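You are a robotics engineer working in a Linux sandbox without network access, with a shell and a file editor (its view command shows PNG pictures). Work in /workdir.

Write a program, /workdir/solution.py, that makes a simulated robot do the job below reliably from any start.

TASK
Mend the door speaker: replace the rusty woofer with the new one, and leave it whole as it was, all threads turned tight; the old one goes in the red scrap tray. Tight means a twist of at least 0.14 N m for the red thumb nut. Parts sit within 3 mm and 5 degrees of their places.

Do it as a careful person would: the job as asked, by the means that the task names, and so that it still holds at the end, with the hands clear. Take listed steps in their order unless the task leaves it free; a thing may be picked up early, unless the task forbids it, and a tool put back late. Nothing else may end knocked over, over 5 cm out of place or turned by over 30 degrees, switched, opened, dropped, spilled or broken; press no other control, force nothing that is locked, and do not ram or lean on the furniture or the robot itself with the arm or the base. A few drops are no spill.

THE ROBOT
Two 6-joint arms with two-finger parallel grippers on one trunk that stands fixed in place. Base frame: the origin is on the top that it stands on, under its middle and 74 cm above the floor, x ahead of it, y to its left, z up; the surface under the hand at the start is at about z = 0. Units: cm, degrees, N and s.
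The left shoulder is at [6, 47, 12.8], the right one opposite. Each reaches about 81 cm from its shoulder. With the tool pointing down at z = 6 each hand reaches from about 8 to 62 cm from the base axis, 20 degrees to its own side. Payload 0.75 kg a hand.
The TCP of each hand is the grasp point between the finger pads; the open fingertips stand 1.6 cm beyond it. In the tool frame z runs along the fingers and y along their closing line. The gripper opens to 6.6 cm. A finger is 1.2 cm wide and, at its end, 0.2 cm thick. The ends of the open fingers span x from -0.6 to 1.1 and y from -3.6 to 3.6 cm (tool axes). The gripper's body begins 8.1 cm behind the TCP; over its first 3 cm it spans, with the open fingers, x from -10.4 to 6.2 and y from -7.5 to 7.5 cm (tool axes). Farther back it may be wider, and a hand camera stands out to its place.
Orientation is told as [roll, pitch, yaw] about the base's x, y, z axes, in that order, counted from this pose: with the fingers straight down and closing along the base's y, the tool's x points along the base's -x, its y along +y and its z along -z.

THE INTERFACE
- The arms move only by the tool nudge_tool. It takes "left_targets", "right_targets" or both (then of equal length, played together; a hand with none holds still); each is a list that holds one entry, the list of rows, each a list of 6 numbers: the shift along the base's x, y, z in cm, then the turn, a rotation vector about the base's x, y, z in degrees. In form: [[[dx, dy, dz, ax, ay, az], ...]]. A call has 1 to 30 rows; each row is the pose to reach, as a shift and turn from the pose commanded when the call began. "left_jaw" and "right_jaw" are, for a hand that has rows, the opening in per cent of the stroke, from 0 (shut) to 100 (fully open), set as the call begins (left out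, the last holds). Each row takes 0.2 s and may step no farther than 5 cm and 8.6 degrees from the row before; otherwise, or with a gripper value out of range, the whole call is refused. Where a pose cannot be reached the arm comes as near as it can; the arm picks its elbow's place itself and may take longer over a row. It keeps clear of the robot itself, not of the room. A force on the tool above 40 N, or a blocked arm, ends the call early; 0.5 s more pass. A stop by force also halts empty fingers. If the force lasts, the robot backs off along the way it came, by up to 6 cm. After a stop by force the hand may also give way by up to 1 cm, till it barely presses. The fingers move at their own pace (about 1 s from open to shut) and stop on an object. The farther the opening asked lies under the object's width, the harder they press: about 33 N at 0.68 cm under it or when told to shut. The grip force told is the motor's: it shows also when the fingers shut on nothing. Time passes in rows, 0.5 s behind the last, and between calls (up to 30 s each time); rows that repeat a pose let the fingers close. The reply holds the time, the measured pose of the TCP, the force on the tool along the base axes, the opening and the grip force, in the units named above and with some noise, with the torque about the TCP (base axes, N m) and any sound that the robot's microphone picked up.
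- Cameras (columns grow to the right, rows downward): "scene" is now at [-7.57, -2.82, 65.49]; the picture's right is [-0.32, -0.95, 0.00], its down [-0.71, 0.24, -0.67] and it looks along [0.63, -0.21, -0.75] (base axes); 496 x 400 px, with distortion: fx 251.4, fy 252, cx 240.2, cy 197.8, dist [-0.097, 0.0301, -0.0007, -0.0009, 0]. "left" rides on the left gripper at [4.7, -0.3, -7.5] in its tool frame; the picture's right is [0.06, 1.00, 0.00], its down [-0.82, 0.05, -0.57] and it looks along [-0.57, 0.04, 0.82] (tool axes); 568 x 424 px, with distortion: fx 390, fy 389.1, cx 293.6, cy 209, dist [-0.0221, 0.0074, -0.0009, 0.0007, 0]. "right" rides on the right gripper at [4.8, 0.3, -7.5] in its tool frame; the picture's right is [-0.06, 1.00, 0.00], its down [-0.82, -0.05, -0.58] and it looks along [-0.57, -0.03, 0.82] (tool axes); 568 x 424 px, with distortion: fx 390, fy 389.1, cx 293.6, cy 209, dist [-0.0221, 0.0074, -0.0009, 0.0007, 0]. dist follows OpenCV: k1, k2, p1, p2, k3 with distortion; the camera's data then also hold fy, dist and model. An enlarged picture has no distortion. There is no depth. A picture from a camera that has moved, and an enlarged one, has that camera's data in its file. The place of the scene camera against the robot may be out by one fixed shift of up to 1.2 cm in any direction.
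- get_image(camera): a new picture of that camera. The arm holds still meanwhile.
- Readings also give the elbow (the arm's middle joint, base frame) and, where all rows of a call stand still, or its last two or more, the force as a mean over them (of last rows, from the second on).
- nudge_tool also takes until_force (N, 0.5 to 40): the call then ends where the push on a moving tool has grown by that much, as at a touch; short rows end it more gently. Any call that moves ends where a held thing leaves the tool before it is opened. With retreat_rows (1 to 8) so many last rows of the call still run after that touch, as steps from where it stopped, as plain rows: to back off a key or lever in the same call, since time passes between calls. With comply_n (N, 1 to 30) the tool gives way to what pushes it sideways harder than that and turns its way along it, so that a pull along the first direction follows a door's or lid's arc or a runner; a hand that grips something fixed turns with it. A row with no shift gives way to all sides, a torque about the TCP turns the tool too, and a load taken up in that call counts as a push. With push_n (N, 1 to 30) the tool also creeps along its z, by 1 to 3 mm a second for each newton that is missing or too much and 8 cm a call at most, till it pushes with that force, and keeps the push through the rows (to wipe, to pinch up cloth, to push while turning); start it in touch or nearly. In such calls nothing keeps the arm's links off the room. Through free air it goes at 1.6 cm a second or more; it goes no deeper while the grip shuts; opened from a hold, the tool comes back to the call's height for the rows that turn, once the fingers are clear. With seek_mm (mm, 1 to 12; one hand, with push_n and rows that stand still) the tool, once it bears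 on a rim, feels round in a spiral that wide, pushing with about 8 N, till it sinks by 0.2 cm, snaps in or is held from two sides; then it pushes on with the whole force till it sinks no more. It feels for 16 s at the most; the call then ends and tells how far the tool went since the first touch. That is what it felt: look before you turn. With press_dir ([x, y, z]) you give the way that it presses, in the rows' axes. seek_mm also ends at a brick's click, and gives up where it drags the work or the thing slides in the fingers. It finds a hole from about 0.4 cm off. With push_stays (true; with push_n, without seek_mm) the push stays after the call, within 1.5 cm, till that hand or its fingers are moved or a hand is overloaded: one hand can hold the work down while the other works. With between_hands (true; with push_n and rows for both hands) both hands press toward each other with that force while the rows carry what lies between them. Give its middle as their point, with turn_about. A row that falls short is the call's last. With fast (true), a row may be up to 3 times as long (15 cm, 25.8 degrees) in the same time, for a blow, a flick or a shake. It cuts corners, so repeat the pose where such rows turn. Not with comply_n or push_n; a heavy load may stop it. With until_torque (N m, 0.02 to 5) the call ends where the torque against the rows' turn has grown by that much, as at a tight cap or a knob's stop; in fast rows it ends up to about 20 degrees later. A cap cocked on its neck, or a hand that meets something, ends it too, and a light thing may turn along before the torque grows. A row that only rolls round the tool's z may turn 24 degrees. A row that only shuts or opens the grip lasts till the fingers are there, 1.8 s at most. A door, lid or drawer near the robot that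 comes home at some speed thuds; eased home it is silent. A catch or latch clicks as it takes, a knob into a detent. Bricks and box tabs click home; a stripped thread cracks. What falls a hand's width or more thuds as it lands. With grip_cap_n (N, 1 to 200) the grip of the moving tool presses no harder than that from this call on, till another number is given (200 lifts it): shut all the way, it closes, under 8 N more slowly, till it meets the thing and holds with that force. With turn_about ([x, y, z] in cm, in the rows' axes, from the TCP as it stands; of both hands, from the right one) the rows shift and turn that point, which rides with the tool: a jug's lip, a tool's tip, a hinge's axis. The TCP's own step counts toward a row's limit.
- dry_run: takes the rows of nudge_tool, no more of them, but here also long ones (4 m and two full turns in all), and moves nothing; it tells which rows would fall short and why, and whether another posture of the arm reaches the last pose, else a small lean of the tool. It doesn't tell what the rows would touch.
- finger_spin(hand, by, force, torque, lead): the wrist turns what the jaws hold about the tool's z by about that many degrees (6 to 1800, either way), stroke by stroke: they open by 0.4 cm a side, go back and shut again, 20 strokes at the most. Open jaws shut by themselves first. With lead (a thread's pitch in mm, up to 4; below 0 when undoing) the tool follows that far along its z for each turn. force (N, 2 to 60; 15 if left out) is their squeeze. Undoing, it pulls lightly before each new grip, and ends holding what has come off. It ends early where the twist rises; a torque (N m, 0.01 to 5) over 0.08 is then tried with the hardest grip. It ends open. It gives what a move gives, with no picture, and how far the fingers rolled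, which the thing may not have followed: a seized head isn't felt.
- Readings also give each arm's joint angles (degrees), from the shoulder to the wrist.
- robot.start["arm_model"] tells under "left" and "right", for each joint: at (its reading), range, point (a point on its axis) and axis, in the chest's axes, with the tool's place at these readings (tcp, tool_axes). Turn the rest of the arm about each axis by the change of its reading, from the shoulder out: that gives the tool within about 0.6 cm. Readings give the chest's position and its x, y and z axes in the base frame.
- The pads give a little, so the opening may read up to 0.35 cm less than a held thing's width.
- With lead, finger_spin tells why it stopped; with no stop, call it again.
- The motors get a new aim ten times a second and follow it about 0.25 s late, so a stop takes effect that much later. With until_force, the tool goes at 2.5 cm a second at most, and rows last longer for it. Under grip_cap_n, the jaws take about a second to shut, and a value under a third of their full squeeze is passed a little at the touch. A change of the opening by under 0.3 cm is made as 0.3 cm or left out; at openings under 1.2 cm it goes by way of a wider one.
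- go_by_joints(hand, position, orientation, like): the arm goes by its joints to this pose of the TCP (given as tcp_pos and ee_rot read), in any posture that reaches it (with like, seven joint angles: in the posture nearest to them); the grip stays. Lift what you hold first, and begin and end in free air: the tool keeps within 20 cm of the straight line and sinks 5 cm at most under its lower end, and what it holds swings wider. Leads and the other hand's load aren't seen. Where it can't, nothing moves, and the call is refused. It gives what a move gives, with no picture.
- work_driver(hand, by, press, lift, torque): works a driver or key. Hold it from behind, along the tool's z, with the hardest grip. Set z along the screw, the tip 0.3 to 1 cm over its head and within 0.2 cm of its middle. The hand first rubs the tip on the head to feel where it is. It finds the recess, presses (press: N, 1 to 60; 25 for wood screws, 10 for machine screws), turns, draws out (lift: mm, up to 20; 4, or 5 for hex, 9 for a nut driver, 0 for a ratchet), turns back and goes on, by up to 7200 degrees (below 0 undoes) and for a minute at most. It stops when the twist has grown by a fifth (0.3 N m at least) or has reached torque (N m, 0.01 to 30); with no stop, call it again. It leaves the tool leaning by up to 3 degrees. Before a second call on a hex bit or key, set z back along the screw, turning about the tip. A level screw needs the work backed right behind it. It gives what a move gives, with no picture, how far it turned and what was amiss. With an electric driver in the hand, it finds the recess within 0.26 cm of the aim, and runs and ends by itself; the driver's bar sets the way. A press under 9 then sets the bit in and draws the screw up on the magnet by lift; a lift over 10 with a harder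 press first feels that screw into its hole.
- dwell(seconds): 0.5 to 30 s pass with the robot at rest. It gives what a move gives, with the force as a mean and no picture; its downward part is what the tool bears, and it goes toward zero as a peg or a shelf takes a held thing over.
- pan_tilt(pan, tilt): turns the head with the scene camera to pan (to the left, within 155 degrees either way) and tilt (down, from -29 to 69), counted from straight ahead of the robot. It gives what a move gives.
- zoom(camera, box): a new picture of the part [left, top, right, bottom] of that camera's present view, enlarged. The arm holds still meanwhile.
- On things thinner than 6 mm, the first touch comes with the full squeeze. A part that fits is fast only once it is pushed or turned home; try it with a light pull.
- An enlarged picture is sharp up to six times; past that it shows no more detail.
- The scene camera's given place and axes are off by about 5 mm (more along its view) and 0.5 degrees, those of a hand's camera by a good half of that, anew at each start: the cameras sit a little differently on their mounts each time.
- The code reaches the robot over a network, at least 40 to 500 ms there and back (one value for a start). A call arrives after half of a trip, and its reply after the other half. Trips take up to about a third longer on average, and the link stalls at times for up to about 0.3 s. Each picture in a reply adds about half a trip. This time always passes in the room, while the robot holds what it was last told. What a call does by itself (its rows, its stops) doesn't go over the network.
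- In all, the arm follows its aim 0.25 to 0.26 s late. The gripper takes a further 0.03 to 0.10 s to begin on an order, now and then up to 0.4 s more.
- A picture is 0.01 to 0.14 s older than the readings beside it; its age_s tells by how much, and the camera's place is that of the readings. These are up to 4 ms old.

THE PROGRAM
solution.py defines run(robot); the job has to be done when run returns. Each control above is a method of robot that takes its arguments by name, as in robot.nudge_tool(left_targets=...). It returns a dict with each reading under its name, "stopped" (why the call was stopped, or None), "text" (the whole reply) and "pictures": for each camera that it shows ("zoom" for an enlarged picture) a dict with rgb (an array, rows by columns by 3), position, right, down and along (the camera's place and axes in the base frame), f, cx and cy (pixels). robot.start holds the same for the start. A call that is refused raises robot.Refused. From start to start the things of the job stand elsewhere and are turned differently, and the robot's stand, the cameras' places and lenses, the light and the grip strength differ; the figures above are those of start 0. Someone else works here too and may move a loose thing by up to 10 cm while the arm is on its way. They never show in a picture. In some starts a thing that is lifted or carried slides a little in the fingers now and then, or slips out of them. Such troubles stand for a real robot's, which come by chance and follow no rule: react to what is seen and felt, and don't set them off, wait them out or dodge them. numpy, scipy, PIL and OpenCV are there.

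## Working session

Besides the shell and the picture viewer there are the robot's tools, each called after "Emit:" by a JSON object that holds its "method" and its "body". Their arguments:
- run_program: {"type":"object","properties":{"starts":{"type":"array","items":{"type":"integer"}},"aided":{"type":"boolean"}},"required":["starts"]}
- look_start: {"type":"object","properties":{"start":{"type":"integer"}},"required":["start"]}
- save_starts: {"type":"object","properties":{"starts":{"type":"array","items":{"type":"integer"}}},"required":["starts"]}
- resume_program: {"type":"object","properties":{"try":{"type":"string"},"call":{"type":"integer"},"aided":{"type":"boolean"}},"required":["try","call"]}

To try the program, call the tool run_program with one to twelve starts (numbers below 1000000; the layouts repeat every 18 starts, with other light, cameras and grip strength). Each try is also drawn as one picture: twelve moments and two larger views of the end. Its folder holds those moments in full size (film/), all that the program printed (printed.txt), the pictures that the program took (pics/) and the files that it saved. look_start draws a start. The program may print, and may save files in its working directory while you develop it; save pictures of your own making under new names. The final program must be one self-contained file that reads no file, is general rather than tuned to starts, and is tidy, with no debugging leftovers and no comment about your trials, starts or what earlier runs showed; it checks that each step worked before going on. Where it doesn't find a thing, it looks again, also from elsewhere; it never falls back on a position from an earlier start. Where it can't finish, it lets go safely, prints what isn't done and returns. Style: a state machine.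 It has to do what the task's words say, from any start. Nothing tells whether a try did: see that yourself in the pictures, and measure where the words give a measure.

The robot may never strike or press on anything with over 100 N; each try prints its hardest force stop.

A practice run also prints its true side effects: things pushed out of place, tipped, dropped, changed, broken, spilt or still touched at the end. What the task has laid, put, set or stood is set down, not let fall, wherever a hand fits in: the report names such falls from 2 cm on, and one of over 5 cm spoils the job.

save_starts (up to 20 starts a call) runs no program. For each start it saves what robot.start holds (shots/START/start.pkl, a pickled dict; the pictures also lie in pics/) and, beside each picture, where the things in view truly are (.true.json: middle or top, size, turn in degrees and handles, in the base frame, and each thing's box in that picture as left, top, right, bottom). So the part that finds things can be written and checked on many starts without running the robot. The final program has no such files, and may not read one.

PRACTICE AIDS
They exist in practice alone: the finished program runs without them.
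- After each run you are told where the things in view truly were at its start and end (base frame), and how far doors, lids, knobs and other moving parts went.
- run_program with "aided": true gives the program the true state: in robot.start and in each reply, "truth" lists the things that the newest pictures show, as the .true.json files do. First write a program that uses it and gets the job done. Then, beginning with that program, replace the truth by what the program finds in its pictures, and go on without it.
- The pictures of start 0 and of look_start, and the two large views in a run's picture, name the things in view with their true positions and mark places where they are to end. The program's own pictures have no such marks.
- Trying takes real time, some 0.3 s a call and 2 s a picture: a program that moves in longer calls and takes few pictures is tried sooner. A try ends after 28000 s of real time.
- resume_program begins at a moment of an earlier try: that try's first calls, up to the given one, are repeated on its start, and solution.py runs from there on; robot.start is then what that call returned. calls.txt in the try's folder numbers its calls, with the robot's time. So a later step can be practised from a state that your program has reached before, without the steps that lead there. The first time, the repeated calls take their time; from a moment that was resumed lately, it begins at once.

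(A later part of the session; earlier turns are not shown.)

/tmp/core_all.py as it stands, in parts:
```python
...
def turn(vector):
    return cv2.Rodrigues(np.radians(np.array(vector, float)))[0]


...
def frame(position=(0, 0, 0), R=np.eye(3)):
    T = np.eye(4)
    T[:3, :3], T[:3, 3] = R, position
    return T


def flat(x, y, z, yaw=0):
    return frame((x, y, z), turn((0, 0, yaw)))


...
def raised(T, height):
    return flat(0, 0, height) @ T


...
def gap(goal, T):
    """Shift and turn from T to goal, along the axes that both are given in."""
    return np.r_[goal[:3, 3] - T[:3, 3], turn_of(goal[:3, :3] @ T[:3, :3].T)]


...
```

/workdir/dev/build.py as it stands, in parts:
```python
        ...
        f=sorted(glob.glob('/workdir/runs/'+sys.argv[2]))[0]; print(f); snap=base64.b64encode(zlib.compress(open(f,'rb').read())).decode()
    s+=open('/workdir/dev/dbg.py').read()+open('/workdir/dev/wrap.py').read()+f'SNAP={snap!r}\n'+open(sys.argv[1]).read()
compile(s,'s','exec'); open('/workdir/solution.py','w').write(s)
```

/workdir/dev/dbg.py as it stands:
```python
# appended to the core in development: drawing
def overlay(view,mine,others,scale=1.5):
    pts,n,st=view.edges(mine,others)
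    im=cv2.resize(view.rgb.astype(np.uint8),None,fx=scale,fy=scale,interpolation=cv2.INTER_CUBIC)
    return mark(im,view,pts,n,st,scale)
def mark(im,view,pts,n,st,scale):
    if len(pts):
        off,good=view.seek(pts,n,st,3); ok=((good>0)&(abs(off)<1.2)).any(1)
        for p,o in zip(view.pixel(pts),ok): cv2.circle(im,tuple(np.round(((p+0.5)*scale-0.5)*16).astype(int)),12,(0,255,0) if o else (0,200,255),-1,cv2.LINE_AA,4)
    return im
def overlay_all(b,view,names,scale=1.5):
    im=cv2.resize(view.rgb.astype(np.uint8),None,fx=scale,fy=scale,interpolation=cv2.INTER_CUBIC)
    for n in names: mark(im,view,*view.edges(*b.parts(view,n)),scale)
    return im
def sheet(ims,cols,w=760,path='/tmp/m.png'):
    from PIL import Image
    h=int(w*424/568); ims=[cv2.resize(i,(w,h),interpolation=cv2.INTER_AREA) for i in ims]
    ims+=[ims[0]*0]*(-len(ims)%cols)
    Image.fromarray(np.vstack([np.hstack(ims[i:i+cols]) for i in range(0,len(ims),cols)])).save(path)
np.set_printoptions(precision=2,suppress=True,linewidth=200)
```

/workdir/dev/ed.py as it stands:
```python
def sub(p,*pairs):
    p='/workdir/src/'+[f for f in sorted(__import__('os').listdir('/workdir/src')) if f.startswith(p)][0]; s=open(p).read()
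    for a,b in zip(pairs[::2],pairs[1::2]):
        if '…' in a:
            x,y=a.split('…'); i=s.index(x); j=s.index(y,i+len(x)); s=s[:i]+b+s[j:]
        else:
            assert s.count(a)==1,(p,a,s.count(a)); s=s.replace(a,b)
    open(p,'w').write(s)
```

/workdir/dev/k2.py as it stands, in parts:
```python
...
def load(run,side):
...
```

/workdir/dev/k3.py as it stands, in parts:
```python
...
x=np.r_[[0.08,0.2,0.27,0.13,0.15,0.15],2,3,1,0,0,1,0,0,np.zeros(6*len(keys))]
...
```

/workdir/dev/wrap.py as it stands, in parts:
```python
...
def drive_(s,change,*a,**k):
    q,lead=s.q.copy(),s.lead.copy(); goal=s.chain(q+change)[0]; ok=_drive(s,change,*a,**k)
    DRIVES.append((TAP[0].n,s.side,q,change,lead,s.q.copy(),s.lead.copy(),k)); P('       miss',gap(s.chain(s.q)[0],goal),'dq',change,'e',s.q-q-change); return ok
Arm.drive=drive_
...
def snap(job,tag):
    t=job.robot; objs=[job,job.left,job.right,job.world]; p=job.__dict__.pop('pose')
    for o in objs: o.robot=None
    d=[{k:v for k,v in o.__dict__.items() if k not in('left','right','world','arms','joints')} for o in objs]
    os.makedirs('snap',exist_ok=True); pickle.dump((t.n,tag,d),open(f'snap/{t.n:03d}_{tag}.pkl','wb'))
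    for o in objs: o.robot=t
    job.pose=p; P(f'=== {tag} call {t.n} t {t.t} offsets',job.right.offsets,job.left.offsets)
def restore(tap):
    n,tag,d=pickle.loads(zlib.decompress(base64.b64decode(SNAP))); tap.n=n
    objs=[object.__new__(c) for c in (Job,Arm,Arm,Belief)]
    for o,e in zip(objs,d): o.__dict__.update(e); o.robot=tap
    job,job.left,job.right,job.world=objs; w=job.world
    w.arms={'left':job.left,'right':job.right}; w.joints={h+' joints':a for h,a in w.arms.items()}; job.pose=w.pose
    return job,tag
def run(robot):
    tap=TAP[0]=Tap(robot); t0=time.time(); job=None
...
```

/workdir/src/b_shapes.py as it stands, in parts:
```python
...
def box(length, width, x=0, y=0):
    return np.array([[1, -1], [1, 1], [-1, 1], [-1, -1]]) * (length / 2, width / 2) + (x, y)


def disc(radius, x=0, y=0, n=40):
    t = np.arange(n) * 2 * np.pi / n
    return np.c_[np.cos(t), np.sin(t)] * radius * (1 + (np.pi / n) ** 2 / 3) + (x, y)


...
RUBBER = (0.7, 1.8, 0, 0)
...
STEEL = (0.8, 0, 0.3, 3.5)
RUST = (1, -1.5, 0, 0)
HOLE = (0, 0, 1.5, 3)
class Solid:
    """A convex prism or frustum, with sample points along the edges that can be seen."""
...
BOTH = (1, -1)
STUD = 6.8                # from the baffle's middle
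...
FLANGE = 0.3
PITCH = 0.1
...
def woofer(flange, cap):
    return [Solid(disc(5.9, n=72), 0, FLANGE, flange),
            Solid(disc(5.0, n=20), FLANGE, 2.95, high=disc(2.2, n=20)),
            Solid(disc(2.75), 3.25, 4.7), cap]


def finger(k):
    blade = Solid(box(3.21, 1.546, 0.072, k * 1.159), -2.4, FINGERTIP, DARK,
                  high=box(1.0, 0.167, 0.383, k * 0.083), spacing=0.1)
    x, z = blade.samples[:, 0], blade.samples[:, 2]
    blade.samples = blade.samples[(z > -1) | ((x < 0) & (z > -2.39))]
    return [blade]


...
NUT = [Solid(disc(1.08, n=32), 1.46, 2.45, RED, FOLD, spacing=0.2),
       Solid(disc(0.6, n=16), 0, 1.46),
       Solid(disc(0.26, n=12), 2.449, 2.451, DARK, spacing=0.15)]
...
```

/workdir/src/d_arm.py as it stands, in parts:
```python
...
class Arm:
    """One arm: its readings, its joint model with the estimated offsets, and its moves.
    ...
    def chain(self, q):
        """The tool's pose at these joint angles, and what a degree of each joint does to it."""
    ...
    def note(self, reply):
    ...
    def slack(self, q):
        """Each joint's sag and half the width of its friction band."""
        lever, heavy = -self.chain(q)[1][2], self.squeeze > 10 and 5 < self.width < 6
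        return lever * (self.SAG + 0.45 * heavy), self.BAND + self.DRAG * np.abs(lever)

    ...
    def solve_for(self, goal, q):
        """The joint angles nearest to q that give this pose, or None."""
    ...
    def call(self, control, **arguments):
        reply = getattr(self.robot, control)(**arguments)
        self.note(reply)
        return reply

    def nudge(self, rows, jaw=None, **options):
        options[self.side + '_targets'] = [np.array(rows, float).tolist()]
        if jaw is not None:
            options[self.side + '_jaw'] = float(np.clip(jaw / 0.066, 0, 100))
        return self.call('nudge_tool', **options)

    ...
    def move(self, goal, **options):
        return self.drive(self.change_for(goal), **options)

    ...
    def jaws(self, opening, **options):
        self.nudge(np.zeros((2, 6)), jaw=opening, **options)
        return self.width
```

View /tmp/m.png

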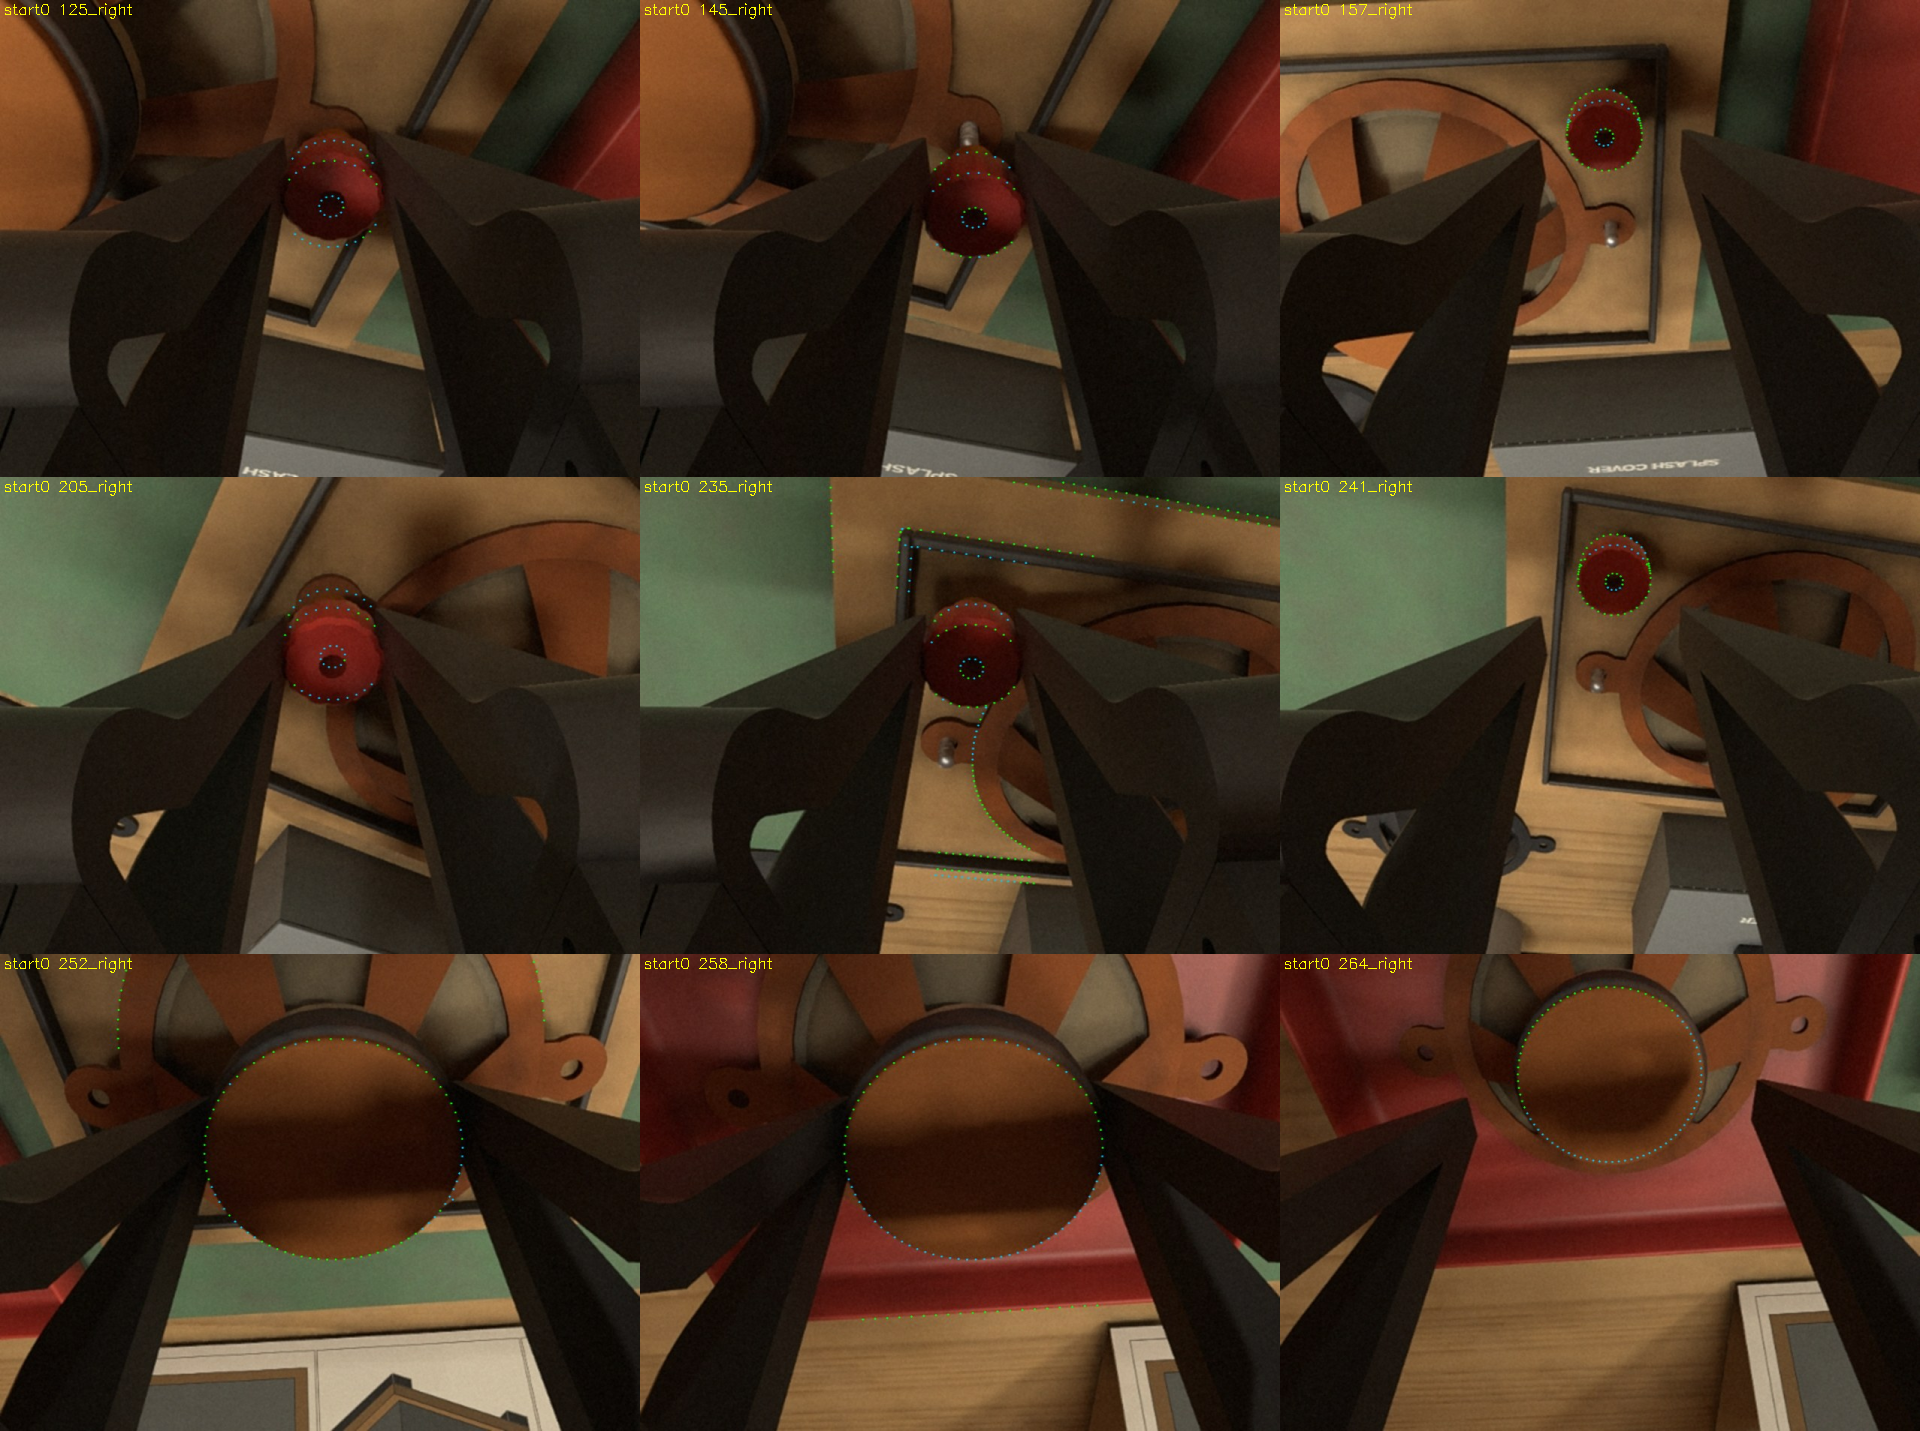

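```bash
cd /workdir
cat dev/core.py dev/k3.py | head -70; python3 - <<'E'
import pickle
L=pickle.load(open('/workdir/runs/019_start0/log.pkl','rb'))
r=[x for x in L if x[1]=='nudge_tool'][10][3]; print({k:v for k,v in r.items() if k.startswith('right')})
E
```

```text
import glob
exec(compile(''.join(open(f).read() for f in sorted(glob.glob('/workdir/src/*.py')))+open('/workdir/dev/dbg.py').read(),'/tmp/core_all.py','exec'))
open('/tmp/core_all.py','w').write(''.join(open(f).read() for f in sorted(glob.glob('/workdir/src/*.py')))+open('/workdir/dev/dbg.py').read())
import pickle,numpy as np,sys
from scipy.optimize import least_squares
np.set_printoptions(precision=2,suppress=True,linewidth=200)
data=pickle.load(open('/tmp/k2.pkl','rb')); keys=list(data)
def sim(p,d0,calls):
    b=p[:6]; c2,g2,g3,o2,o3,h,gw,o5=p[6:14]
    out=[]
    for n,q0,(Q,D,L),q1,heavy,contact in calls:
        C=Q+D@d0; l=L[:,2]
        sag=np.array([0,g2,g3,gw,gw,0])*l+[0,o2,0,0,o5,0]+h*heavy*l; band=b+np.array([0,c2,0,0,0,0])*l
        q=q0.copy()
        for i in range(len(C)): q=np.clip(q,C[i]+sag[i]-band[i],C[i]+sag[i]+band[i])
        out.append((q-q1)*(0 if contact else 1))
    return np.array(out)
N=14
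def res(x):
    p=x[:N]; r=[]
    for i,key in enumerate(keys):
        y=x[N+6*i:N+6+6*i]; r+= [sim(p,y,data[key]).ravel(),y*0.05]
    return np.concatenate(r+[p*0.02])
x=np.r_[[0.08,0.2,0.27,0.13,0.15,0.15],2,3,1,0,0,1,0,0,np.zeros(6*len(keys))]
s=least_squares(res,x,loss='soft_l1',f_scale=0.2,diff_step=None,max_nfev=25); x=s.x
print(x[:6],'c2,g2,g3,o2,o3,h,gw,o5',x[6:N])
for i,key in enumerate(keys):
    y=x[N+6*i:N+6+6*i]; r=sim(x[:N],y,data[key]); print(key[0][-7:],key[1],y,'rms',r.std(0))
import sys; sys.path.insert(0,'/workdir/dev')
from core import *
class R: pass
X={0:[],1:[]};Y=[];TT=[]
for i,(run,side) in enumerate(keys):
    st=int(run.split('start')[1]); r=R(); r.start=pickle.load(open(f'/workdir/shots/{st%18}/start.pkl','rb')); a=Arm(r,side)
    log={n:rep for n,_,_,rep in pickle.load(open(f'{run}/log.pkl','rb'))}
    d0=x[N+6*i:N+6+6*i]
    for n,q0,(Q,D,L),q1,heavy,contact in data[run,side]:
        lead=Q[-1]+D[-1]@d0-q1; T,J=a.chain(q1); rep=log[n]
        F=np.array(rep[side+'_wrist_force']); M=np.array(rep[side+'_wrist_torque'])
        Jm=J.copy(); Jm[:3]*=np.degrees(1)/100
        X[0].append(-Jm[:3].T@F); X[1].append(-Jm[3:].T@M); Y.append(lead); TT.append(-Jm[:3].T@F-Jm[3:].T@M)
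Y=np.array(Y); A=np.array(X[0]); B=np.array(X[1]); TT=np.array(TT)
for j in range(6):
    for name,Z in (('tau',TT[:,[j]]),('F,M',np.c_[A[:,j],B[:,j]]),('F,M,F5',np.c_[A[:,j],B[:,j],A[:,4],A[:,3]]),('all',np.c_[A,B])):
        Z=np.c_[Z,np.ones(len(Z))]; p=np.linalg.lstsq(Z,Y[:,j],rcond=None)[0]; print(j,name,p,'sd',Y[:,j].std().round(2),'res',(Y[:,j]-Z@p).std().round(2))
print('----')
LL=np.array([L[-1][2] for k in keys for n,q0,(Q,D,L),q1,heavy,contact in data[k]]); HH=np.array([c[4] for k in keys for c in data[k]])
for j in (1,2):
    Z=np.c_[A[:,j],A[:,4],LL[:,j],HH,np.ones(len(A))]; p=np.linalg.lstsq(Z,Y[:,j],rcond=None)[0]; print(j,p,(Y[:,j]-Z@p).std())
{'right_tcp_pos': [33.45, -21.47, 7.1], 'right_ee_rot': [2.9, 1.4, -118.7], 'right_wrist_force': [-3.2, -3.1, 0.0], 'right_mean force': [-4.45, -4.11, -0.28], 'right_wrist_torque': [-0.02, -0.27, 0.03], 'right_grip_width': 2.1, 'right_finger_force': 17.2, 'right_joint angles': [44.2, 8.7, 0.0, 110.2, -2.8, 58.9, 164.3], 'right_elbow': [13.5, -39.69, 41.59], "right joints allow a turn about the tool's z of": [10.0, -340.0]}
```

```bash
cd /workdir; cat dev/k2.py | head -40; cat > dev/k4.py <<'E'
import sys,pickle; sys.path.insert(0,'/workdir/dev')
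from core import *
class R: pass
from scipy.optimize import least_squares
for run in sys.argv[1:]:
    st=int(run.split('start')[1]); r=R(); r.start=pickle.load(open(f'/workdir/shots/{st%18}/start.pkl','rb')); a=Arm(r,'right')
    log=[x for x in pickle.load(open(f'/workdir/runs/{run}/log.pkl','rb')) if 'right_targets' in x[2]]
    rows=[]
    for n,_,k,rep in log:
        a.note(rep); F=np.array(rep.get('right_mean force',rep['right_wrist_force'])); M=np.array(rep['right_wrist_torque'])
        rows.append((n,a.q.copy(),np.array(k['right_targets'][0][-1]),F,M,a.slack(a.q)))
    def leads(d0):
        C=a.chain(rows[0][1]+d0)[0]; out=[d0]
        for n,q,row,F,M,_ in rows[1:]:
            C=frame(C[:3,3]+row[:3],turn(row[3:])@C[:3,:3]); out.append(a.solve_for(C,q)-q)
        return np.array(out)
    tau=[];tf=[]
    for n,q,row,F,M,_ in rows:
        J=a.chain(q)[1]; tf.append(-J[:3].T@F*np.degrees(1)/100); tau.append(tf[-1]-J[3:].T@M)
    tau=np.array(tau); tf=np.array(tf); sag=np.array([x[5][0] for x in rows])
    d0=np.zeros(6)
    for it in range(3):
        Y=leads(d0)+sag; d0=d0-np.median(Y,0)
    Y=leads(d0)+sag; print(run,'d0',d0,'band',rows[5][5][1])
    for j in range(6):
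        o=f'J{j} sd {Y[:,j].std():.2f} range {np.percentile(Y[:,j],[5,95])}'
        for nm,Z in (('tau',tau[:,[j]]),('F',tf[:,[j]]),('both',np.c_[tf[:,j],tau[:,j]-tf[:,j]])):
            Z=np.c_[Z,np.ones(len(Z))]; p=np.linalg.lstsq(Z,Y[:,j],rcond=None)[0]; o+=f' | {nm} {p} res {(Y[:,j]-Z@p).std():.2f}'
        print(o)
    pickle.dump((rows,Y,tau,tf),open('/tmp/k4.pkl','wb'))
E
python3 dev/k4.py 018_start0 019_start0; python3 - <<'E'
import pickle,numpy as np
np.set_printoptions(precision=2,suppress=True,linewidth=200)
rows,Y,tau,tf=pickle.load(open('/tmp/k4.pkl','rb'))
for i,r in enumerate(rows):
    if 188<=r[0]<=204: print(r[0],'dq',r[1]-rows[i-1][1],'lead',Y[i],'tau',tau[i])
E
```

```text
# fit the lead model: cmd - q = sag(q) + friction band
import sys,pickle,glob; sys.path.insert(0,'/workdir/dev')
from core import *
from scipy.optimize import least_squares
class R: pass
def levers(a,q):
    # torque arms (m) about each joint of unit weights at the elbow, the wrist and the TCP
    T=a.chest; P=[];A=[]
    for point,axis,angle in zip(a.points,a.axes,q-a.zero):
        P.append(put(T,point));A.append(T[:3,:3]@axis); Rm=turn(axis*angle); T=T@frame(point-Rm@point,Rm)
    T=T@a.tip; P=np.array(P);A=np.array(A)
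    out=np.zeros((3,6))
    for i,(p,last) in enumerate(((P[2],2),(P[4],4),(T[:3,3],6))):
        out[i,:last]=(np.cross(p-P,[0,0,-1])*A).sum(1)[:last]/100
    return out
def load(run,side):
    st=int(run.split('start')[1]); r=R(); r.start=pickle.load(open(f'/workdir/shots/{st%18}/start.pkl','rb'))
    log=pickle.load(open(f'{run}/log.pkl','rb'))
    a=Arm(r,side); cmd=a.read.copy(); calls=[]
    for n,name,k,rep in log:
        if side+'_targets' not in k: continue
        if 'push_n' in k or rep['stopped'] or 'out of reach' in rep['text']: break
        q0=a.q.copy(); q=q0.copy(); rows=[]
        for row in np.array(k[side+'_targets'][0]):
            T=frame(cmd[:3,3]+row[:3],turn(row[3:])@cmd[:3,:3]); q=a.solve_for(T,q); J=a.chain(q)[1]
            D=np.eye(6); D[3:,3:]=T[:3,:3]
            rows.append((q.copy(),solve(J,D),levers(a,q)))
        cmd=T; a.note(rep); w=rep[side+'_grip_width']; f=rep[side+'_finger_force']
        heavy=f>15 and w>5; 
        contact=abs(rep[side+'_wrist_force'][2])>14 or (f>15 and w>1 and not np.any(k[side+'_targets']))
        calls.append((n,q0,[np.array(x) for x in zip(*rows)],a.q.copy(),float(heavy),contact))
    return calls
if __name__=='__main__':
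    data={(run,s):load(run,s) for run in sorted(glob.glob('/workdir/runs/014*')) for s in ('left','right')}
    pickle.dump(data,open('/tmp/k2.pkl','wb'))
    for key,calls in data.items():
        print(key[0][-10:],key[1])
        for n,q0,(Q,D,L),q1,heavy,contact in calls:
            d=Q[-1]-Q[max(0,len(Q)-5)] if len(Q)>4 else q1-q0
            if abs(q1-q0).max()>1.5: print(n,'dq',(q1-q0).round(1),'last',np.sign(d.round(2)).astype(int),'lead',Q[-1]-q1,'lev',L[-1][:,1],L[-1][2,2].round(2),heavy,int(contact))
018_start0 d0 [-0.5  -0.92  0.13  0.93 -0.39 -0.9 ] band [0.13 0.93 0.4  0.11 0.2  0.18]
J0 sd 0.19 range [-0.18  0.42] | tau [0.2  0.07] res 0.19 | F [0.18 0.07] res 0.19 | both [0.16 1.34 0.07] res 0.18
J1 sd 0.51 range [-1.73  0.18] | tau [ 0.07 -0.35] res 0.51 | F [-0.02 -0.35] res 0.51 | both [ 0.2   1.15 -0.37] res 0.46
J2 sd 0.28 range [0.04 0.95] | tau [0.11 0.45] res 0.19 | F [0.11 0.45] res 0.19 | both [0.11 0.03 0.45] res 0.19
J3 sd 0.36 range [-0.63  0.34] | tau [-0.13 -0.14] res 0.35 | F [-0.13 -0.14] res 0.35 | both [-0.14 -0.09 -0.14] res 0.35
J4 sd 0.29 range [-1.08 -0.15] | tau [-0.02 -0.64] res 0.29 | F [-0.06 -0.64] res 0.28 | both [ 0.03  0.81 -0.63] res 0.23
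J5 sd 0.34 range [-0.38  0.6 ] | tau [-1.7   0.17] res 0.33 | F [214.42   0.17] res 0.34 | both [235.62  -1.77   0.18] res 0.33
019_start0 d0 [-0.63 -0.46 -1.15  0.65  0.48 -1.13] band [0.13 0.93 0.4  0.11 0.2  0.18]
J0 sd 0.18 range [-0.26  0.27] | tau [-0.01  0.01] res 0.18 | F [-0.01  0.01] res 0.18 | both [-0.01  0.05  0.01] res 0.18
J1 sd 0.82 range [-1.82  0.86] | tau [ 0.28 -0.12] res 0.69 | F [ 0.24 -0.13] res 0.70 | both [ 0.36  1.15 -0.11] res 0.67
J2 sd 0.48 range [-0.89  0.64] | tau [0.11 0.03] res 0.42 | F [0.1  0.02] res 0.42 | both [ 0.08 -0.27  0.01] res 0.42
J3 sd 0.39 range [-0.59  0.61] | tau [ 0.93 -0.01] res 0.37 | F [ 0.55 -0.01] res 0.38 | both [ 0.78  1.32 -0.02] res 0.37
J4 sd 0.59 range [-0.53  1.61] | tau [0.03 0.1 ] res 0.59 | F [0.01 0.09] res 0.59 | both [0.07 0.54 0.11] res 0.58
J5 sd 0.36 range [-0.72  0.44] | tau [ 2.19 -0.07] res 0.36 | F [-175.23   -0.08] res 0.36 | both [-166.28    2.17   -0.07] res 0.35
188 dq [-0.    0.04 -0.06  0.03  0.26  0.47] lead [ 0.   -0.13  0.27  0.22 -0.48 -0.15] tau [-0.01  0.19  0.11 -0.08 -0.21 -0.01]
189 dq [   0.14    0.01   -0.16   -0.26    0.17 -329.34] lead [ 0.05 -0.17  0.32 -0.02 -0.46 -0.44] tau [ 0.41 -0.1  -1.9   0.18 -1.32 -0.02]
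190 dq [-0.04  0.04 -0.02  0.35 -0.03 -0.67] lead [ 0.09 -0.21  0.34 -0.37 -0.43  0.22] tau [-0.05 -0.04 -0.58  0.   -0.62 -0.01]
191 dq [  0.04  -0.06   0.22  -0.22  -0.51 329.91] lead [-0.12 -0.18  0.17  0.3   0.01 -0.01] tau [-0.17  1.04  2.12 -0.04  0.96  0.04]
193 dq [-0.07  0.06 -0.09  0.02  0.35  0.1 ] lead [-0.05 -0.25  0.26  0.28 -0.35 -0.12] tau [ 0.02  0.48  0.45 -0.08 -0.09 -0.04]
194 dq [  -0.22   -0.4     0.51    0.75   -0.41 -329.84] lead [ 0.18  0.03 -0.23 -0.49  0.06 -0.25] tau [ 0.23 -2.97 -5.18 -0.14 -2.35 -0.08]
195 dq [ 0.03  0.06 -0.48 -0.11  0.34 -0.24] lead [ 0.15 -0.03  0.26 -0.38 -0.27 -0.01] tau [ 0.38 -1.38 -3.42 -0.01 -1.79 -0.04]
196 dq [  0.78  -1.02   1.18  -1.72  -1.04 330.83] lead [-0.22  0.64 -0.28  0.27 -0.04  0.08] tau [ 0.07 -0.88 -3.4   0.02 -2.12  0.03]
198 dq [-0.77  2.91 -1.91  1.62  1.46 -0.72] lead [-0.2   0.52  0.51  0.14 -0.7  -0.15] tau [ 0.25  0.42 -3.21  0.03 -2.5   0.05]
199 dq [ 0.09 -1.66  0.8  -0.43 -0.7   0.17] lead [-0.11 -2.09  0.94  0.35 -0.71 -0.51] tau [-0.13 -0.19  3.59 -0.02  2.62  0.01]
200 dq [ 0.02 -0.6   0.63  0.21 -0.39 -0.03] lead [-0.13 -1.98  0.87  0.31 -0.51 -0.62] tau [-0.14  0.54  4.18  0.11  2.7   0.03]
201 dq [-0.06 -0.08  0.12  0.17  0.18 -0.53] lead [-0.06 -1.9   0.75  0.14 -0.01 -0.19] tau [-0.1  -0.23  2.95  0.01  2.5  -0.02]
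202 dq [-0.02  0.01 -0.02  0.04  0.24  0.06] lead [-0.05 -1.91  0.77  0.09 -0.24 -0.24] tau [-0.14 -0.11  3.22  0.04  2.29  0.  ]
203 dq [   0.29   -0.41    0.53    0.12    0.31 -329.45] lead [-0.16 -1.55  0.13 -0.47 -0.4  -0.16] tau [-0.63  0.34  1.96 -0.1   1.24 -0.  ]
204 dq [-0.21 -0.12 -0.83 -0.16  1.09 -0.1 ] lead [ 0.04 -1.77 -0.47 -0.31 -0.13 -0.06] tau [ 0.46 -5.11 -4.86 -0.09 -1.06 -0.03]
```

```bash
cd /workdir; python3 - <<'E'
import pickle,numpy as np
np.set_printoptions(precision=2,suppress=True,linewidth=200)
rows,Y,tau,tf=pickle.load(open('/tmp/k4.pkl','rb'))
for i,r in enumerate(rows):
    if 108<=r[0]<=146 or 194<=r[0]<=212: print(r[0],'row',r[2][:3],'dq',(r[1]-rows[i-1][1])[1:3],'lead',Y[i][[1,2,4]],'Fz %.1f'%r[3][2],'res',(Y[i]-tau[i]*[0,0.2,0.11,0,0,0])[[1,2]])
E
```

```text
108 row [0.   0.   0.09] dq [-0.04  0.01] lead [-0.15 -0.1   0.22] Fz -0.2 res [-0.13  0.01]
109 row [0. 0. 0.] dq [ 0. -0.] lead [-0.15 -0.1   0.23] Fz 0.5 res [-0.14 -0.1 ]
110 row [0. 0. 0.] dq [-0.   -0.02] lead [-0.16 -0.08  0.06] Fz -1.2 res [-0.11  0.03]
112 row [0. 0. 0.] dq [ 0.02 -0.03] lead [-0.18 -0.05  0.01] Fz 1.1 res [-0.23 -0.05]
113 row [0.   0.   0.09] dq [-0.02 -0.04] lead [-0.22 -0.11  0.14] Fz 1.3 res [-0.28 -0.12]
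114 row [0. 0. 0.] dq [ 0.   -0.01] lead [-0.23 -0.11  0.16] Fz 1.1 res [-0.27 -0.11]
115 row [0. 0. 0.] dq [ 0.04 -0.13] lead [-0.29  0.03 -0.23] Fz -1.4 res [-0.16  0.22]
117 row [0. 0. 0.] dq [-0.04  0.04] lead [-0.25 -0.   -0.14] Fz -0.3 res [-0.22  0.13]
118 row [0.   0.   0.09] dq [-0.01 -0.07] lead [-0.3  -0.03 -0.04] Fz 1.3 res [-0.34  0.1 ]
119 row [0. 0. 0.] dq [ 0.03 -0.06] lead [-0.32  0.03 -0.07] Fz 0.4 res [-0.3   0.12]
120 row [0. 0. 0.] dq [-0.03  0.01] lead [-0.31  0.04 -0.01] Fz 0.1 res [-0.31  0.05]
122 row [0. 0. 0.] dq [ 0.02 -0.03] lead [-0.33  0.07 -0.03] Fz 1.4 res [-0.41 -0.01]
123 row [0.   0.   0.09] dq [-0.08  0.  ] lead [-0.32 -0.03  0.13] Fz -0.2 res [-0.3  -0.07]
124 row [0.23 0.2  2.07] dq [-0.05 -0.8 ] lead [-2.37 -0.68  0.24] Fz -14.3 res [-1.38 -0.41]
126 row [-0.19 -0.34 -2.11] dq [0.01 0.77] lead [-0.34  0.16 -0.54] Fz 5.1 res [-0.69 -0.08]
127 row [0. 0. 0.] dq [-0.01  0.08] lead [-0.33  0.08 -0.26] Fz 2.2 res [-0.46 -0.05]
128 row [-0.1   0.31  1.31] dq [-1.24  0.32] lead [-1.33  0.15 -0.15] Fz -1.3 res [-1.28 -0.15]
129 row [-0.24 -0.23 -1.19] dq [-0.01  0.15] lead [0.41 0.06 0.36] Fz 0.7 res [0.34 0.15]
130 row [0. 0. 0.] dq [ 0.57 -0.17] lead [-0.17  0.22 -0.12] Fz 2.3 res [-0.31  0.09]
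132 row [ 0.2  -0.04 -0.2 ] dq [-0.07  0.56] lead [-0.11  0.16  0.08] Fz 3.1 res [-0.34 -0.08]
133 row [-0.31 -0.09 -0.02] dq [ 0.06 -0.03] lead [-0.18  0.19  0.2 ] Fz 0.5 res [-0.25  0.22]
134 row [0. 0. 0.] dq [ 0.03 -0.05] lead [-0.21  0.23 -0.02] Fz 0.3 res [-0.28  0.27]
135 row [0.   0.   0.09] dq [ 0.15 -0.36] lead [-0.34  0.38 -0.54] Fz 9.3 res [-1.    0.01]
136 row [0. 0. 0.] dq [-0.03  0.11] lead [-0.3   0.26 -0.37] Fz 3.4 res [-0.53  0.11]
137 row [0.29 0.18 0.01] dq [ 0.01 -0.02] lead [-0.3   0.3  -0.31] Fz 1.9 res [-0.4   0.23]
138 row [-0.1  -0.06 -0.01] dq [0.02 0.07] lead [-0.32  0.22  0.1 ] Fz 1.1 res [-0.42  0.04]
139 row [-0.03 -0.11 -0.  ] dq [-0.02  0.06] lead [-0.3   0.17  0.37] Fz -0.4 res [-0.35  0.07]
140 row [0. 0. 0.] dq [0.   0.44] lead [-0.36 -0.21  0.03] Fz -2.8 res [-0.15  0.08]
142 row [0. 0. 0.] dq [ 0.   -0.14] lead [-0.37 -0.08 -0.12] Fz -1.0 res [-0.27  0.17]
143 row [0.   0.   0.09] dq [ 0.77 -0.98] lead [-0.98  0.54  0.03] Fz -1.6 res [-0.98  0.28]
144 row [0.09 0.08 1.84] dq [-1.69 -0.02] lead [-1.63 -0.1  -0.17] Fz -5.8 res [-1.26  0.01]
146 row [-0.13 -0.15  0.91] dq [-1.07 -0.53] lead [-1.59 -0.12 -0.27] Fz -5.7 res [-1.24 -0.02]
194 row [0.   0.   0.09] dq [-0.4   0.51] lead [ 0.03 -0.23  0.06] Fz -5.4 res [0.62 0.34]
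195 row [0. 0. 0.] dq [ 0.06 -0.48] lead [-0.03  0.26 -0.27] Fz -2.3 res [0.25 0.63]
196 row [0. 0. 0.] dq [-1.02  1.18] lead [ 0.64 -0.28 -0.04] Fz -0.8 res [0.81 0.1 ]
198 row [ 0.14 -0.06 -1.81] dq [ 2.91 -1.91] lead [ 0.52  0.51 -0.7 ] Fz 2.3 res [0.44 0.86]
199 row [-0.09  0.01  2.97] dq [-1.66  0.8 ] lead [-2.09  0.94 -0.71] Fz -1.5 res [-2.05  0.55]
200 row [-0.16 -0.12  0.1 ] dq [-0.6   0.63] lead [-1.98  0.87 -0.51] Fz 0.1 res [-2.08  0.41]
201 row [-0.13 -0.2  -0.02] dq [-0.08  0.12] lead [-1.9   0.75 -0.01] Fz -2.3 res [-1.85  0.42]
202 row [0. 0. 0.] dq [ 0.01 -0.02] lead [-1.91  0.77 -0.24] Fz -1.1 res [-1.89  0.41]
203 row [0.   0.   0.09] dq [-0.41  0.53] lead [-1.55  0.13 -0.4 ] Fz 0.2 res [-1.62 -0.08]
204 row [0.14 0.19 1.02] dq [-0.12 -0.83] lead [-1.77 -0.47 -0.13] Fz -11.0 res [-0.75  0.07]
206 row [-0.29 -0.3  -2.99] dq [0.37 0.37] lead [ 0.51  0.7  -0.4 ] Fz 12.6 res [-0.7   0.08]
207 row [0. 0. 0.] dq [0.02 0.07] lead [ 0.48  0.63 -0.31] Fz 3.7 res [0.1  0.49]
208 row [0.21 0.15 0.01] dq [-0.03  0.13] lead [ 0.52  0.5  -0.52] Fz 3.3 res [0.28 0.49]
209 row [0. 0. 0.] dq [0.14 0.33] lead [ 0.41  0.09 -0.3 ] Fz -0.2 res [0.5  0.35]
211 row [0.06 0.21 0.38] dq [ 0.01 -0.43] lead [ 0.41 -0.25  0.01] Fz -2.2 res [0.68 0.14]
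212 row [-0.04  0.05  0.16] dq [ 0.01 -0.13] lead [ 0.4  -0.45  0.4 ] Fz -2.9 res [ 0.73 -0.1 ]
```

```bash
cd /workdir; cat > dev/k5.py <<'E'
import sys,pickle; sys.path.insert(0,'/workdir/dev')
from core import *
class R: pass
def ev(run,side,g2,Q,Rr,verbose=False):
    st=int(run.split('start')[1]); r=R(); r.start=pickle.load(open(f'/workdir/shots/{st%18}/start.pkl','rb')); a=Arm(r,side)
    log=[x for x in pickle.load(open(f'/workdir/runs/{run}/log.pkl','rb')) if side+'_targets' in x[2]]
    a.note(log[0][3]); cmd=a.chain(a.q-a.slack(a.q)[0])[0]; var=np.ones(6); extra=np.zeros(6); E=[]
    for n,_,k,rep in log[1:]:
        if 'push_n' in k: break
        q0=a.q.copy(); rows=np.array(k[side+'_targets'][0]); q=q0.copy(); c=a.solve_for(cmd,q0); head=np.zeros(6)
        for row in rows:
            T=frame(cmd[:3,3]+row[:3],turn(row[3:])@cmd[:3,:3]); c=a.solve_for(T,c); sag,band=a.slack(q); band=band+extra
            qn=np.clip(q,c+sag-band,c+sag+band); head=np.where(abs(qn-q)>0.02,np.sign(qn-q),head); q=qn
        a.note(rep); cmd=T; e=a.q-q
        roll=abs(a.q[5]-q0[5])>100 and len(rows)<20
        if not roll and rows.any():
            E.append(np.r_[e,abs(a.q-q0).max()<1.5])
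            sure=(head*(a.q-q0)>0.4); var=var+Q**2; g=sure*var/(var+Rr**2); ec=e.clip(-2*np.sqrt(var+Rr**2),2*np.sqrt(var+Rr**2))
            cmd=a.chain(c+g*ec)[0]; extra-=g2*sure*head*ec*(var<0.1); var=var*(1-g)
            if verbose: print(n,'dq',a.q-q0,'e',e,'extra',extra)
    return np.array(E)[3:],extra
for g2,Q,Rr in ((0,0.02,0.25),(0,0.07,0.25),(0,0.15,0.25),(0,0.4,0.25),(0.1,0.07,0.25),(0.2,0.07,0.25),(0.1,0.15,0.25)):
    out=[ev(run,s,g2,Q,Rr) for run,s in (('019_start0','right'),('014_start1','right'),('014_start7','right'),('014_start7','left'))]
    E=np.vstack([o[0] for o in out]); sm=E[:,6]>0
    print(g2,Q,Rr,'small',np.abs(E[sm,:6]).mean(0),'large',np.abs(E[~sm,:6]).mean(0),'p95',np.percentile(np.abs(E[:,:6]),95,axis=0),out[0][1])
for run in ('019_start0','014_start1','014_start7'):
    D=pickle.load(open(f'/workdir/runs/{run}/drives.pkl','rb')); e=np.array([d[5]-d[2]-d[3] for d in D]); sm=np.array([abs(d[3]).max()<1.5 for d in D])
    print('old',run,'small',np.abs(e[sm]).mean(0),'large',np.abs(e[~sm]).mean(0),'p95',np.percentile(np.abs(e),95,axis=0))
E
python3 dev/k5.py
```

```text
0 0.02 0.25 small [0.06 0.11 0.12 0.11 0.18 0.14] large [0.08 0.14 0.2  0.12 0.2  0.18] p95 [0.2  0.38 0.4  0.32 0.51 0.46] [0. 0. 0. 0. 0. 0.]
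0 0.07 0.25 small [0.05 0.11 0.11 0.12 0.19 0.15] large [0.08 0.15 0.21 0.12 0.2  0.19] p95 [0.19 0.37 0.4  0.33 0.49 0.45] [0. 0. 0. 0. 0. 0.]
0 0.15 0.25 small [0.05 0.11 0.1  0.12 0.19 0.16] large [0.09 0.16 0.22 0.12 0.22 0.2 ] p95 [0.2  0.42 0.46 0.38 0.48 0.44] [0. 0. 0. 0. 0. 0.]
0 0.4 0.25 small [0.06 0.12 0.1  0.13 0.21 0.19] large [0.1  0.17 0.24 0.13 0.24 0.21] p95 [0.22 0.42 0.56 0.4  0.54 0.47] [0. 0. 0. 0. 0. 0.]
0.1 0.07 0.25 small [0.05 0.1  0.12 0.12 0.19 0.16] large [0.08 0.16 0.21 0.12 0.21 0.2 ] p95 [0.2  0.42 0.45 0.33 0.47 0.5 ] [-0.04  0.02  0.05 -0.08  0.05 -0.07]
0.2 0.07 0.25 small [0.06 0.1  0.13 0.12 0.21 0.18] large [0.09 0.16 0.21 0.13 0.22 0.21] p95 [0.2  0.43 0.48 0.36 0.53 0.46] [-0.05  0.07  0.04 -0.13  0.04 -0.08]
0.1 0.15 0.25 small [0.06 0.11 0.11 0.13 0.2  0.16] large [0.08 0.17 0.22 0.12 0.22 0.2 ] p95 [0.2  0.44 0.49 0.34 0.52 0.46] [ 0.    0.02  0.04 -0.07  0.05  0.01]
old 019_start0 small [0.12 0.25 0.19 0.16 0.26 0.27] large [0.14 0.2  0.32 0.17 0.29 0.28] p95 [0.29 0.8  0.81 0.43 0.65 0.58]
old 014_start1 small [0.07 0.17 0.17 0.14 0.2  0.1 ] large [0.3  0.68 0.67 0.48 0.7  0.41] p95 [0.97 1.8  1.78 1.02 1.99 0.96]
old 014_start7 small [0.05 0.17 0.15 0.17 0.17 0.21] large [0.28 0.72 0.8  0.4  0.66 0.39] p95 [1.12 1.86 2.49 1.08 2.01 1.01]
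```

```bash
cd /workdir; python3 - <<'E'
import sys; sys.path.insert(0,'dev')
from ed import sub
sub('d','''    Goals are true poses of the tool.…    """
    JOINTS''','''    Goals are true poses of the tool. A joint sags under gravity and starts to move only when its
    command has crossed its friction band, so the command is tracked and led by that much.
''',
"        self.offsets, self.lead, self.play = np.zeros(6), np.zeros(6), np.eye(4)\n        self.travel = 0.0\n        self.q = self.read = None\n        self.note(robot.start)\n",
"        self.offsets, self.play, self.travel, self.read = np.zeros(6), np.eye(4), 0.0, None\n        self.note(robot.start)\n        self.rebase()\n",
'''            moved = gap(read, self.read)…        self.read = read''','''            moved = gap(read, self.read)
            self.travel += norm(moved[:3]) + norm(moved[3:]) / 4
''',
'''    def tool(self):''','''    def relaxed(self):
        """The command that leaves every joint in the middle of its friction band."""
        return self.chain(self.q - self.slack(self.q)[0])[0]

    def rebase(self):
        """Starts the track of the command afresh, where the robot has set it by itself."""
        self.command, self.vague, self.heading = self.relaxed(), np.ones(6), np.zeros(6)

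    def tool(self):''',
'''    def call(self, control, **arguments):…    def move(''','''    def follow(self, poses, jaw=None, **options):
        """Commands these poses one after the other; False if the robot stops short."""
        options[self.side + '_targets'] = [[gap(T, self.command).tolist() for T in poses]]
        if jaw is not None:
            options[self.side + '_jaw'] = float(np.clip(jaw / 0.066, 0, 100))
        self.reply = self.robot.nudge_tool(**options)
        self.note(self.reply)
        self.command = poses[-1]
        if self.reply['stopped'] or 'push_n' in options:
            self.rebase()
        return not self.reply['stopped']

    def drive(self, change, speed=12.0, rest=1, **options):
        """Changes the joints by so much, with the TCP on a straight line."""
        first, goal = self.q, self.q + change
        start = self.chain(first)[0][:3, 3]
        way = self.chain(goal)[0][:3, 3] - start
        swing = max(norm(self.chain(q)[1][3:] @ change) for q in (first, goal))
        n = int(np.ceil(max(7.5 * norm(way) / speed, swing / 4.2, np.abs(change).max() / 5, 1)))
        sag, band = self.slack(first)
        lead = self.solve_for(self.command, first) - first + sag
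        bias, lead = (lead - self.heading * band).clip(-0.4, 0.4), lead.clip(-band, band)
        passed, heading, poses = first, np.zeros(6), []
        for t in np.arange(1, n + 1) / n:
            t = t * t * (3 - 2 * t)
            between = first + t * change
            q = self.solve_for(frame(start + t * way, self.chain(between)[0][:3, :3]), between)
            q = between if q is None else q
            moved, (sag, band) = np.abs(q - passed) > 0.03, self.slack(q)
            heading, passed = np.where(moved, np.sign(q - passed), heading), np.where(moved, q, passed)
            lead = np.where(heading, heading * band + bias * (heading == self.heading), lead)
            poses.append(self.chain(q + lead - sag)[0])
        poses += poses[-1:] * rest
        if not all(self.follow(poses[i:i + 30], **options) for i in range(0, len(poses), 30)):
            return False
        self.heading = np.where(heading, heading, self.heading)
        self.vague += 0.04 ** 2
        spread, aim = self.vague + 0.25 ** 2, goal + lead - sag
        gain = (heading * (self.q - first) > 0.4) * self.vague / spread
        error = (self.q + heading * band - sag - aim).clip(-2 * np.sqrt(spread), 2 * np.sqrt(spread))
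        self.command, self.vague = self.chain(aim + gain * error)[0], self.vague * (1 - gain)
        return True

''',
'''    def roll(self''' + "…" + '''    def jaws''','''    def roll(self, angle, step=23.6, rise=0.0, **options):
        """Turns the last joint alone, clockwise for a positive angle, while the tool rises by so much."""
        n, start, self.heading = int(np.ceil(abs(angle) / step)), self.relaxed(), np.zeros(6)
        poses = [raised(start @ flat(0, 0, 0, t * angle), t * rise) for t in np.r_[np.linspace(0, 1, n + 1), 1]]
        return self.follow(poses, **options)

    def relax(self):
        self.heading = np.zeros(6)
        self.follow([self.relaxed()])

    def press(self, force, rows, **options):
        self.follow([self.command] * rows, push_n=force, press_dir=[0, 0, -1], **options)

''',
"        self.nudge(np.zeros((2, 6)), jaw=opening, **options)","        self.follow([self.command] * 2, jaw=opening, **options)")
sub('f',"""        stopped = right.roll(wrist - before, rise=(before - wrist) / 360 * PITCH, **options)['stopped']""",
"""        through = right.roll(wrist - before, rise=(before - wrist) / 360 * PITCH, **options)""","        return bool(stopped)","        return not through",
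"        arm.jaws(min(arm.width + 0.5, 6.6))\n","        arm.relax()\n        arm.jaws(min(arm.width + 0.5, 6.6))\n")
sub('g',"left.nudge(np.zeros((13, 6)), push_n=20, push_stays=True, press_dir=[0, 0, -1])","left.press(20, 13, push_stays=True)",
"right.nudge([[0, 0, z, 0, 0, 0] for z in (0.4, 0.8, 1.2, 1.2)])","right.follow([raised(right.command, z) for z in (0.4, 0.8, 1.2, 1.2)])")
sub('b','''def woofer(flange, cap):…def finger(k)''','''def woofer(flange, cap):
    return [Solid(disc(5.9, n=72), 0, FLANGE, flange),
            Solid(disc(5.0, n=20), FLANGE, 2.95, high=disc(2.2, n=20)),
            Solid(disc(2.75), 3.25, 4.7), cap,
            *(Solid(disc(0.95, k * STUD, n=24), 0, FLANGE, flange, spacing=0.14) for k in BOTH),
            *(Solid(box(0.8, 1.2, k * 5.9), -0.05, FLANGE + 0.05) for k in BOTH),
            *(Solid(disc(0.31, k * STUD, n=12), 0.299, 0.301, HOLE, spacing=0.15) for k in BOTH)]


''','''    'rusty woofer': woofer(RUST…    'right nut': NUT''','''    'rusty woofer': woofer(RUST, Solid(disc(2.58), 4.78, 4.8, RUSTY_CAP)),
    'new woofer': woofer(STEEL, Solid(disc(1.97), 4.83, 4.85, RUBBER, spacing=0.15)),
''',"RUST = (1, -1.5, 0, 0)\n","RUST = (0.5, 0, 0.7, 2.5)\nRUSTY_CAP = (-0.5, 0, 0.7, 2.5)\n")
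import pickle,cv2,numpy as np
V=pickle.load(open('runs/019_start0/views.pkl','rb'))
ims=[]
for v in V:
    if v['n'] in (121,125,145,151,205,229,235,157):
        im=cv2.imdecode(v['png'],1)
        c=im[90:250,215:375] if v['n']!=157 else im[40:200,210:370]
        ims.append(cv2.resize((255*(c/200.).clip(0,1)**0.6).astype(np.uint8),None,fx=3,fy=3,interpolation=cv2.INTER_CUBIC)[...,::-1])
cv2.imwrite('/tmp/m.png',np.vstack([np.hstack(ims[:4]),np.hstack(ims[4:])]))
E
sed -i 's/q,lead=s.q.copy(),s.lead.copy()/q,lead=s.q.copy(),0/; s/s.q.copy(),s.lead.copy(),k/s.q.copy(),0,k/' dev/wrap.py
python3 - <<'E'
s=open('/workdir/dev/wrap.py').read()
s=s.replace("    return job,tag\n","    for a in w.arms.values():\n        if not hasattr(a,'command'): a.rebase(); a.command=a.chain(a.q+a.lead)[0]\n    return job,tag\n")
s=s.replace("if k not in('left','right','world','arms','joints')","if k not in('left','right','world','arms','joints','reply')")
open('/workdir/dev/wrap.py','w').write(s)
E
```

```text
(no output)
```

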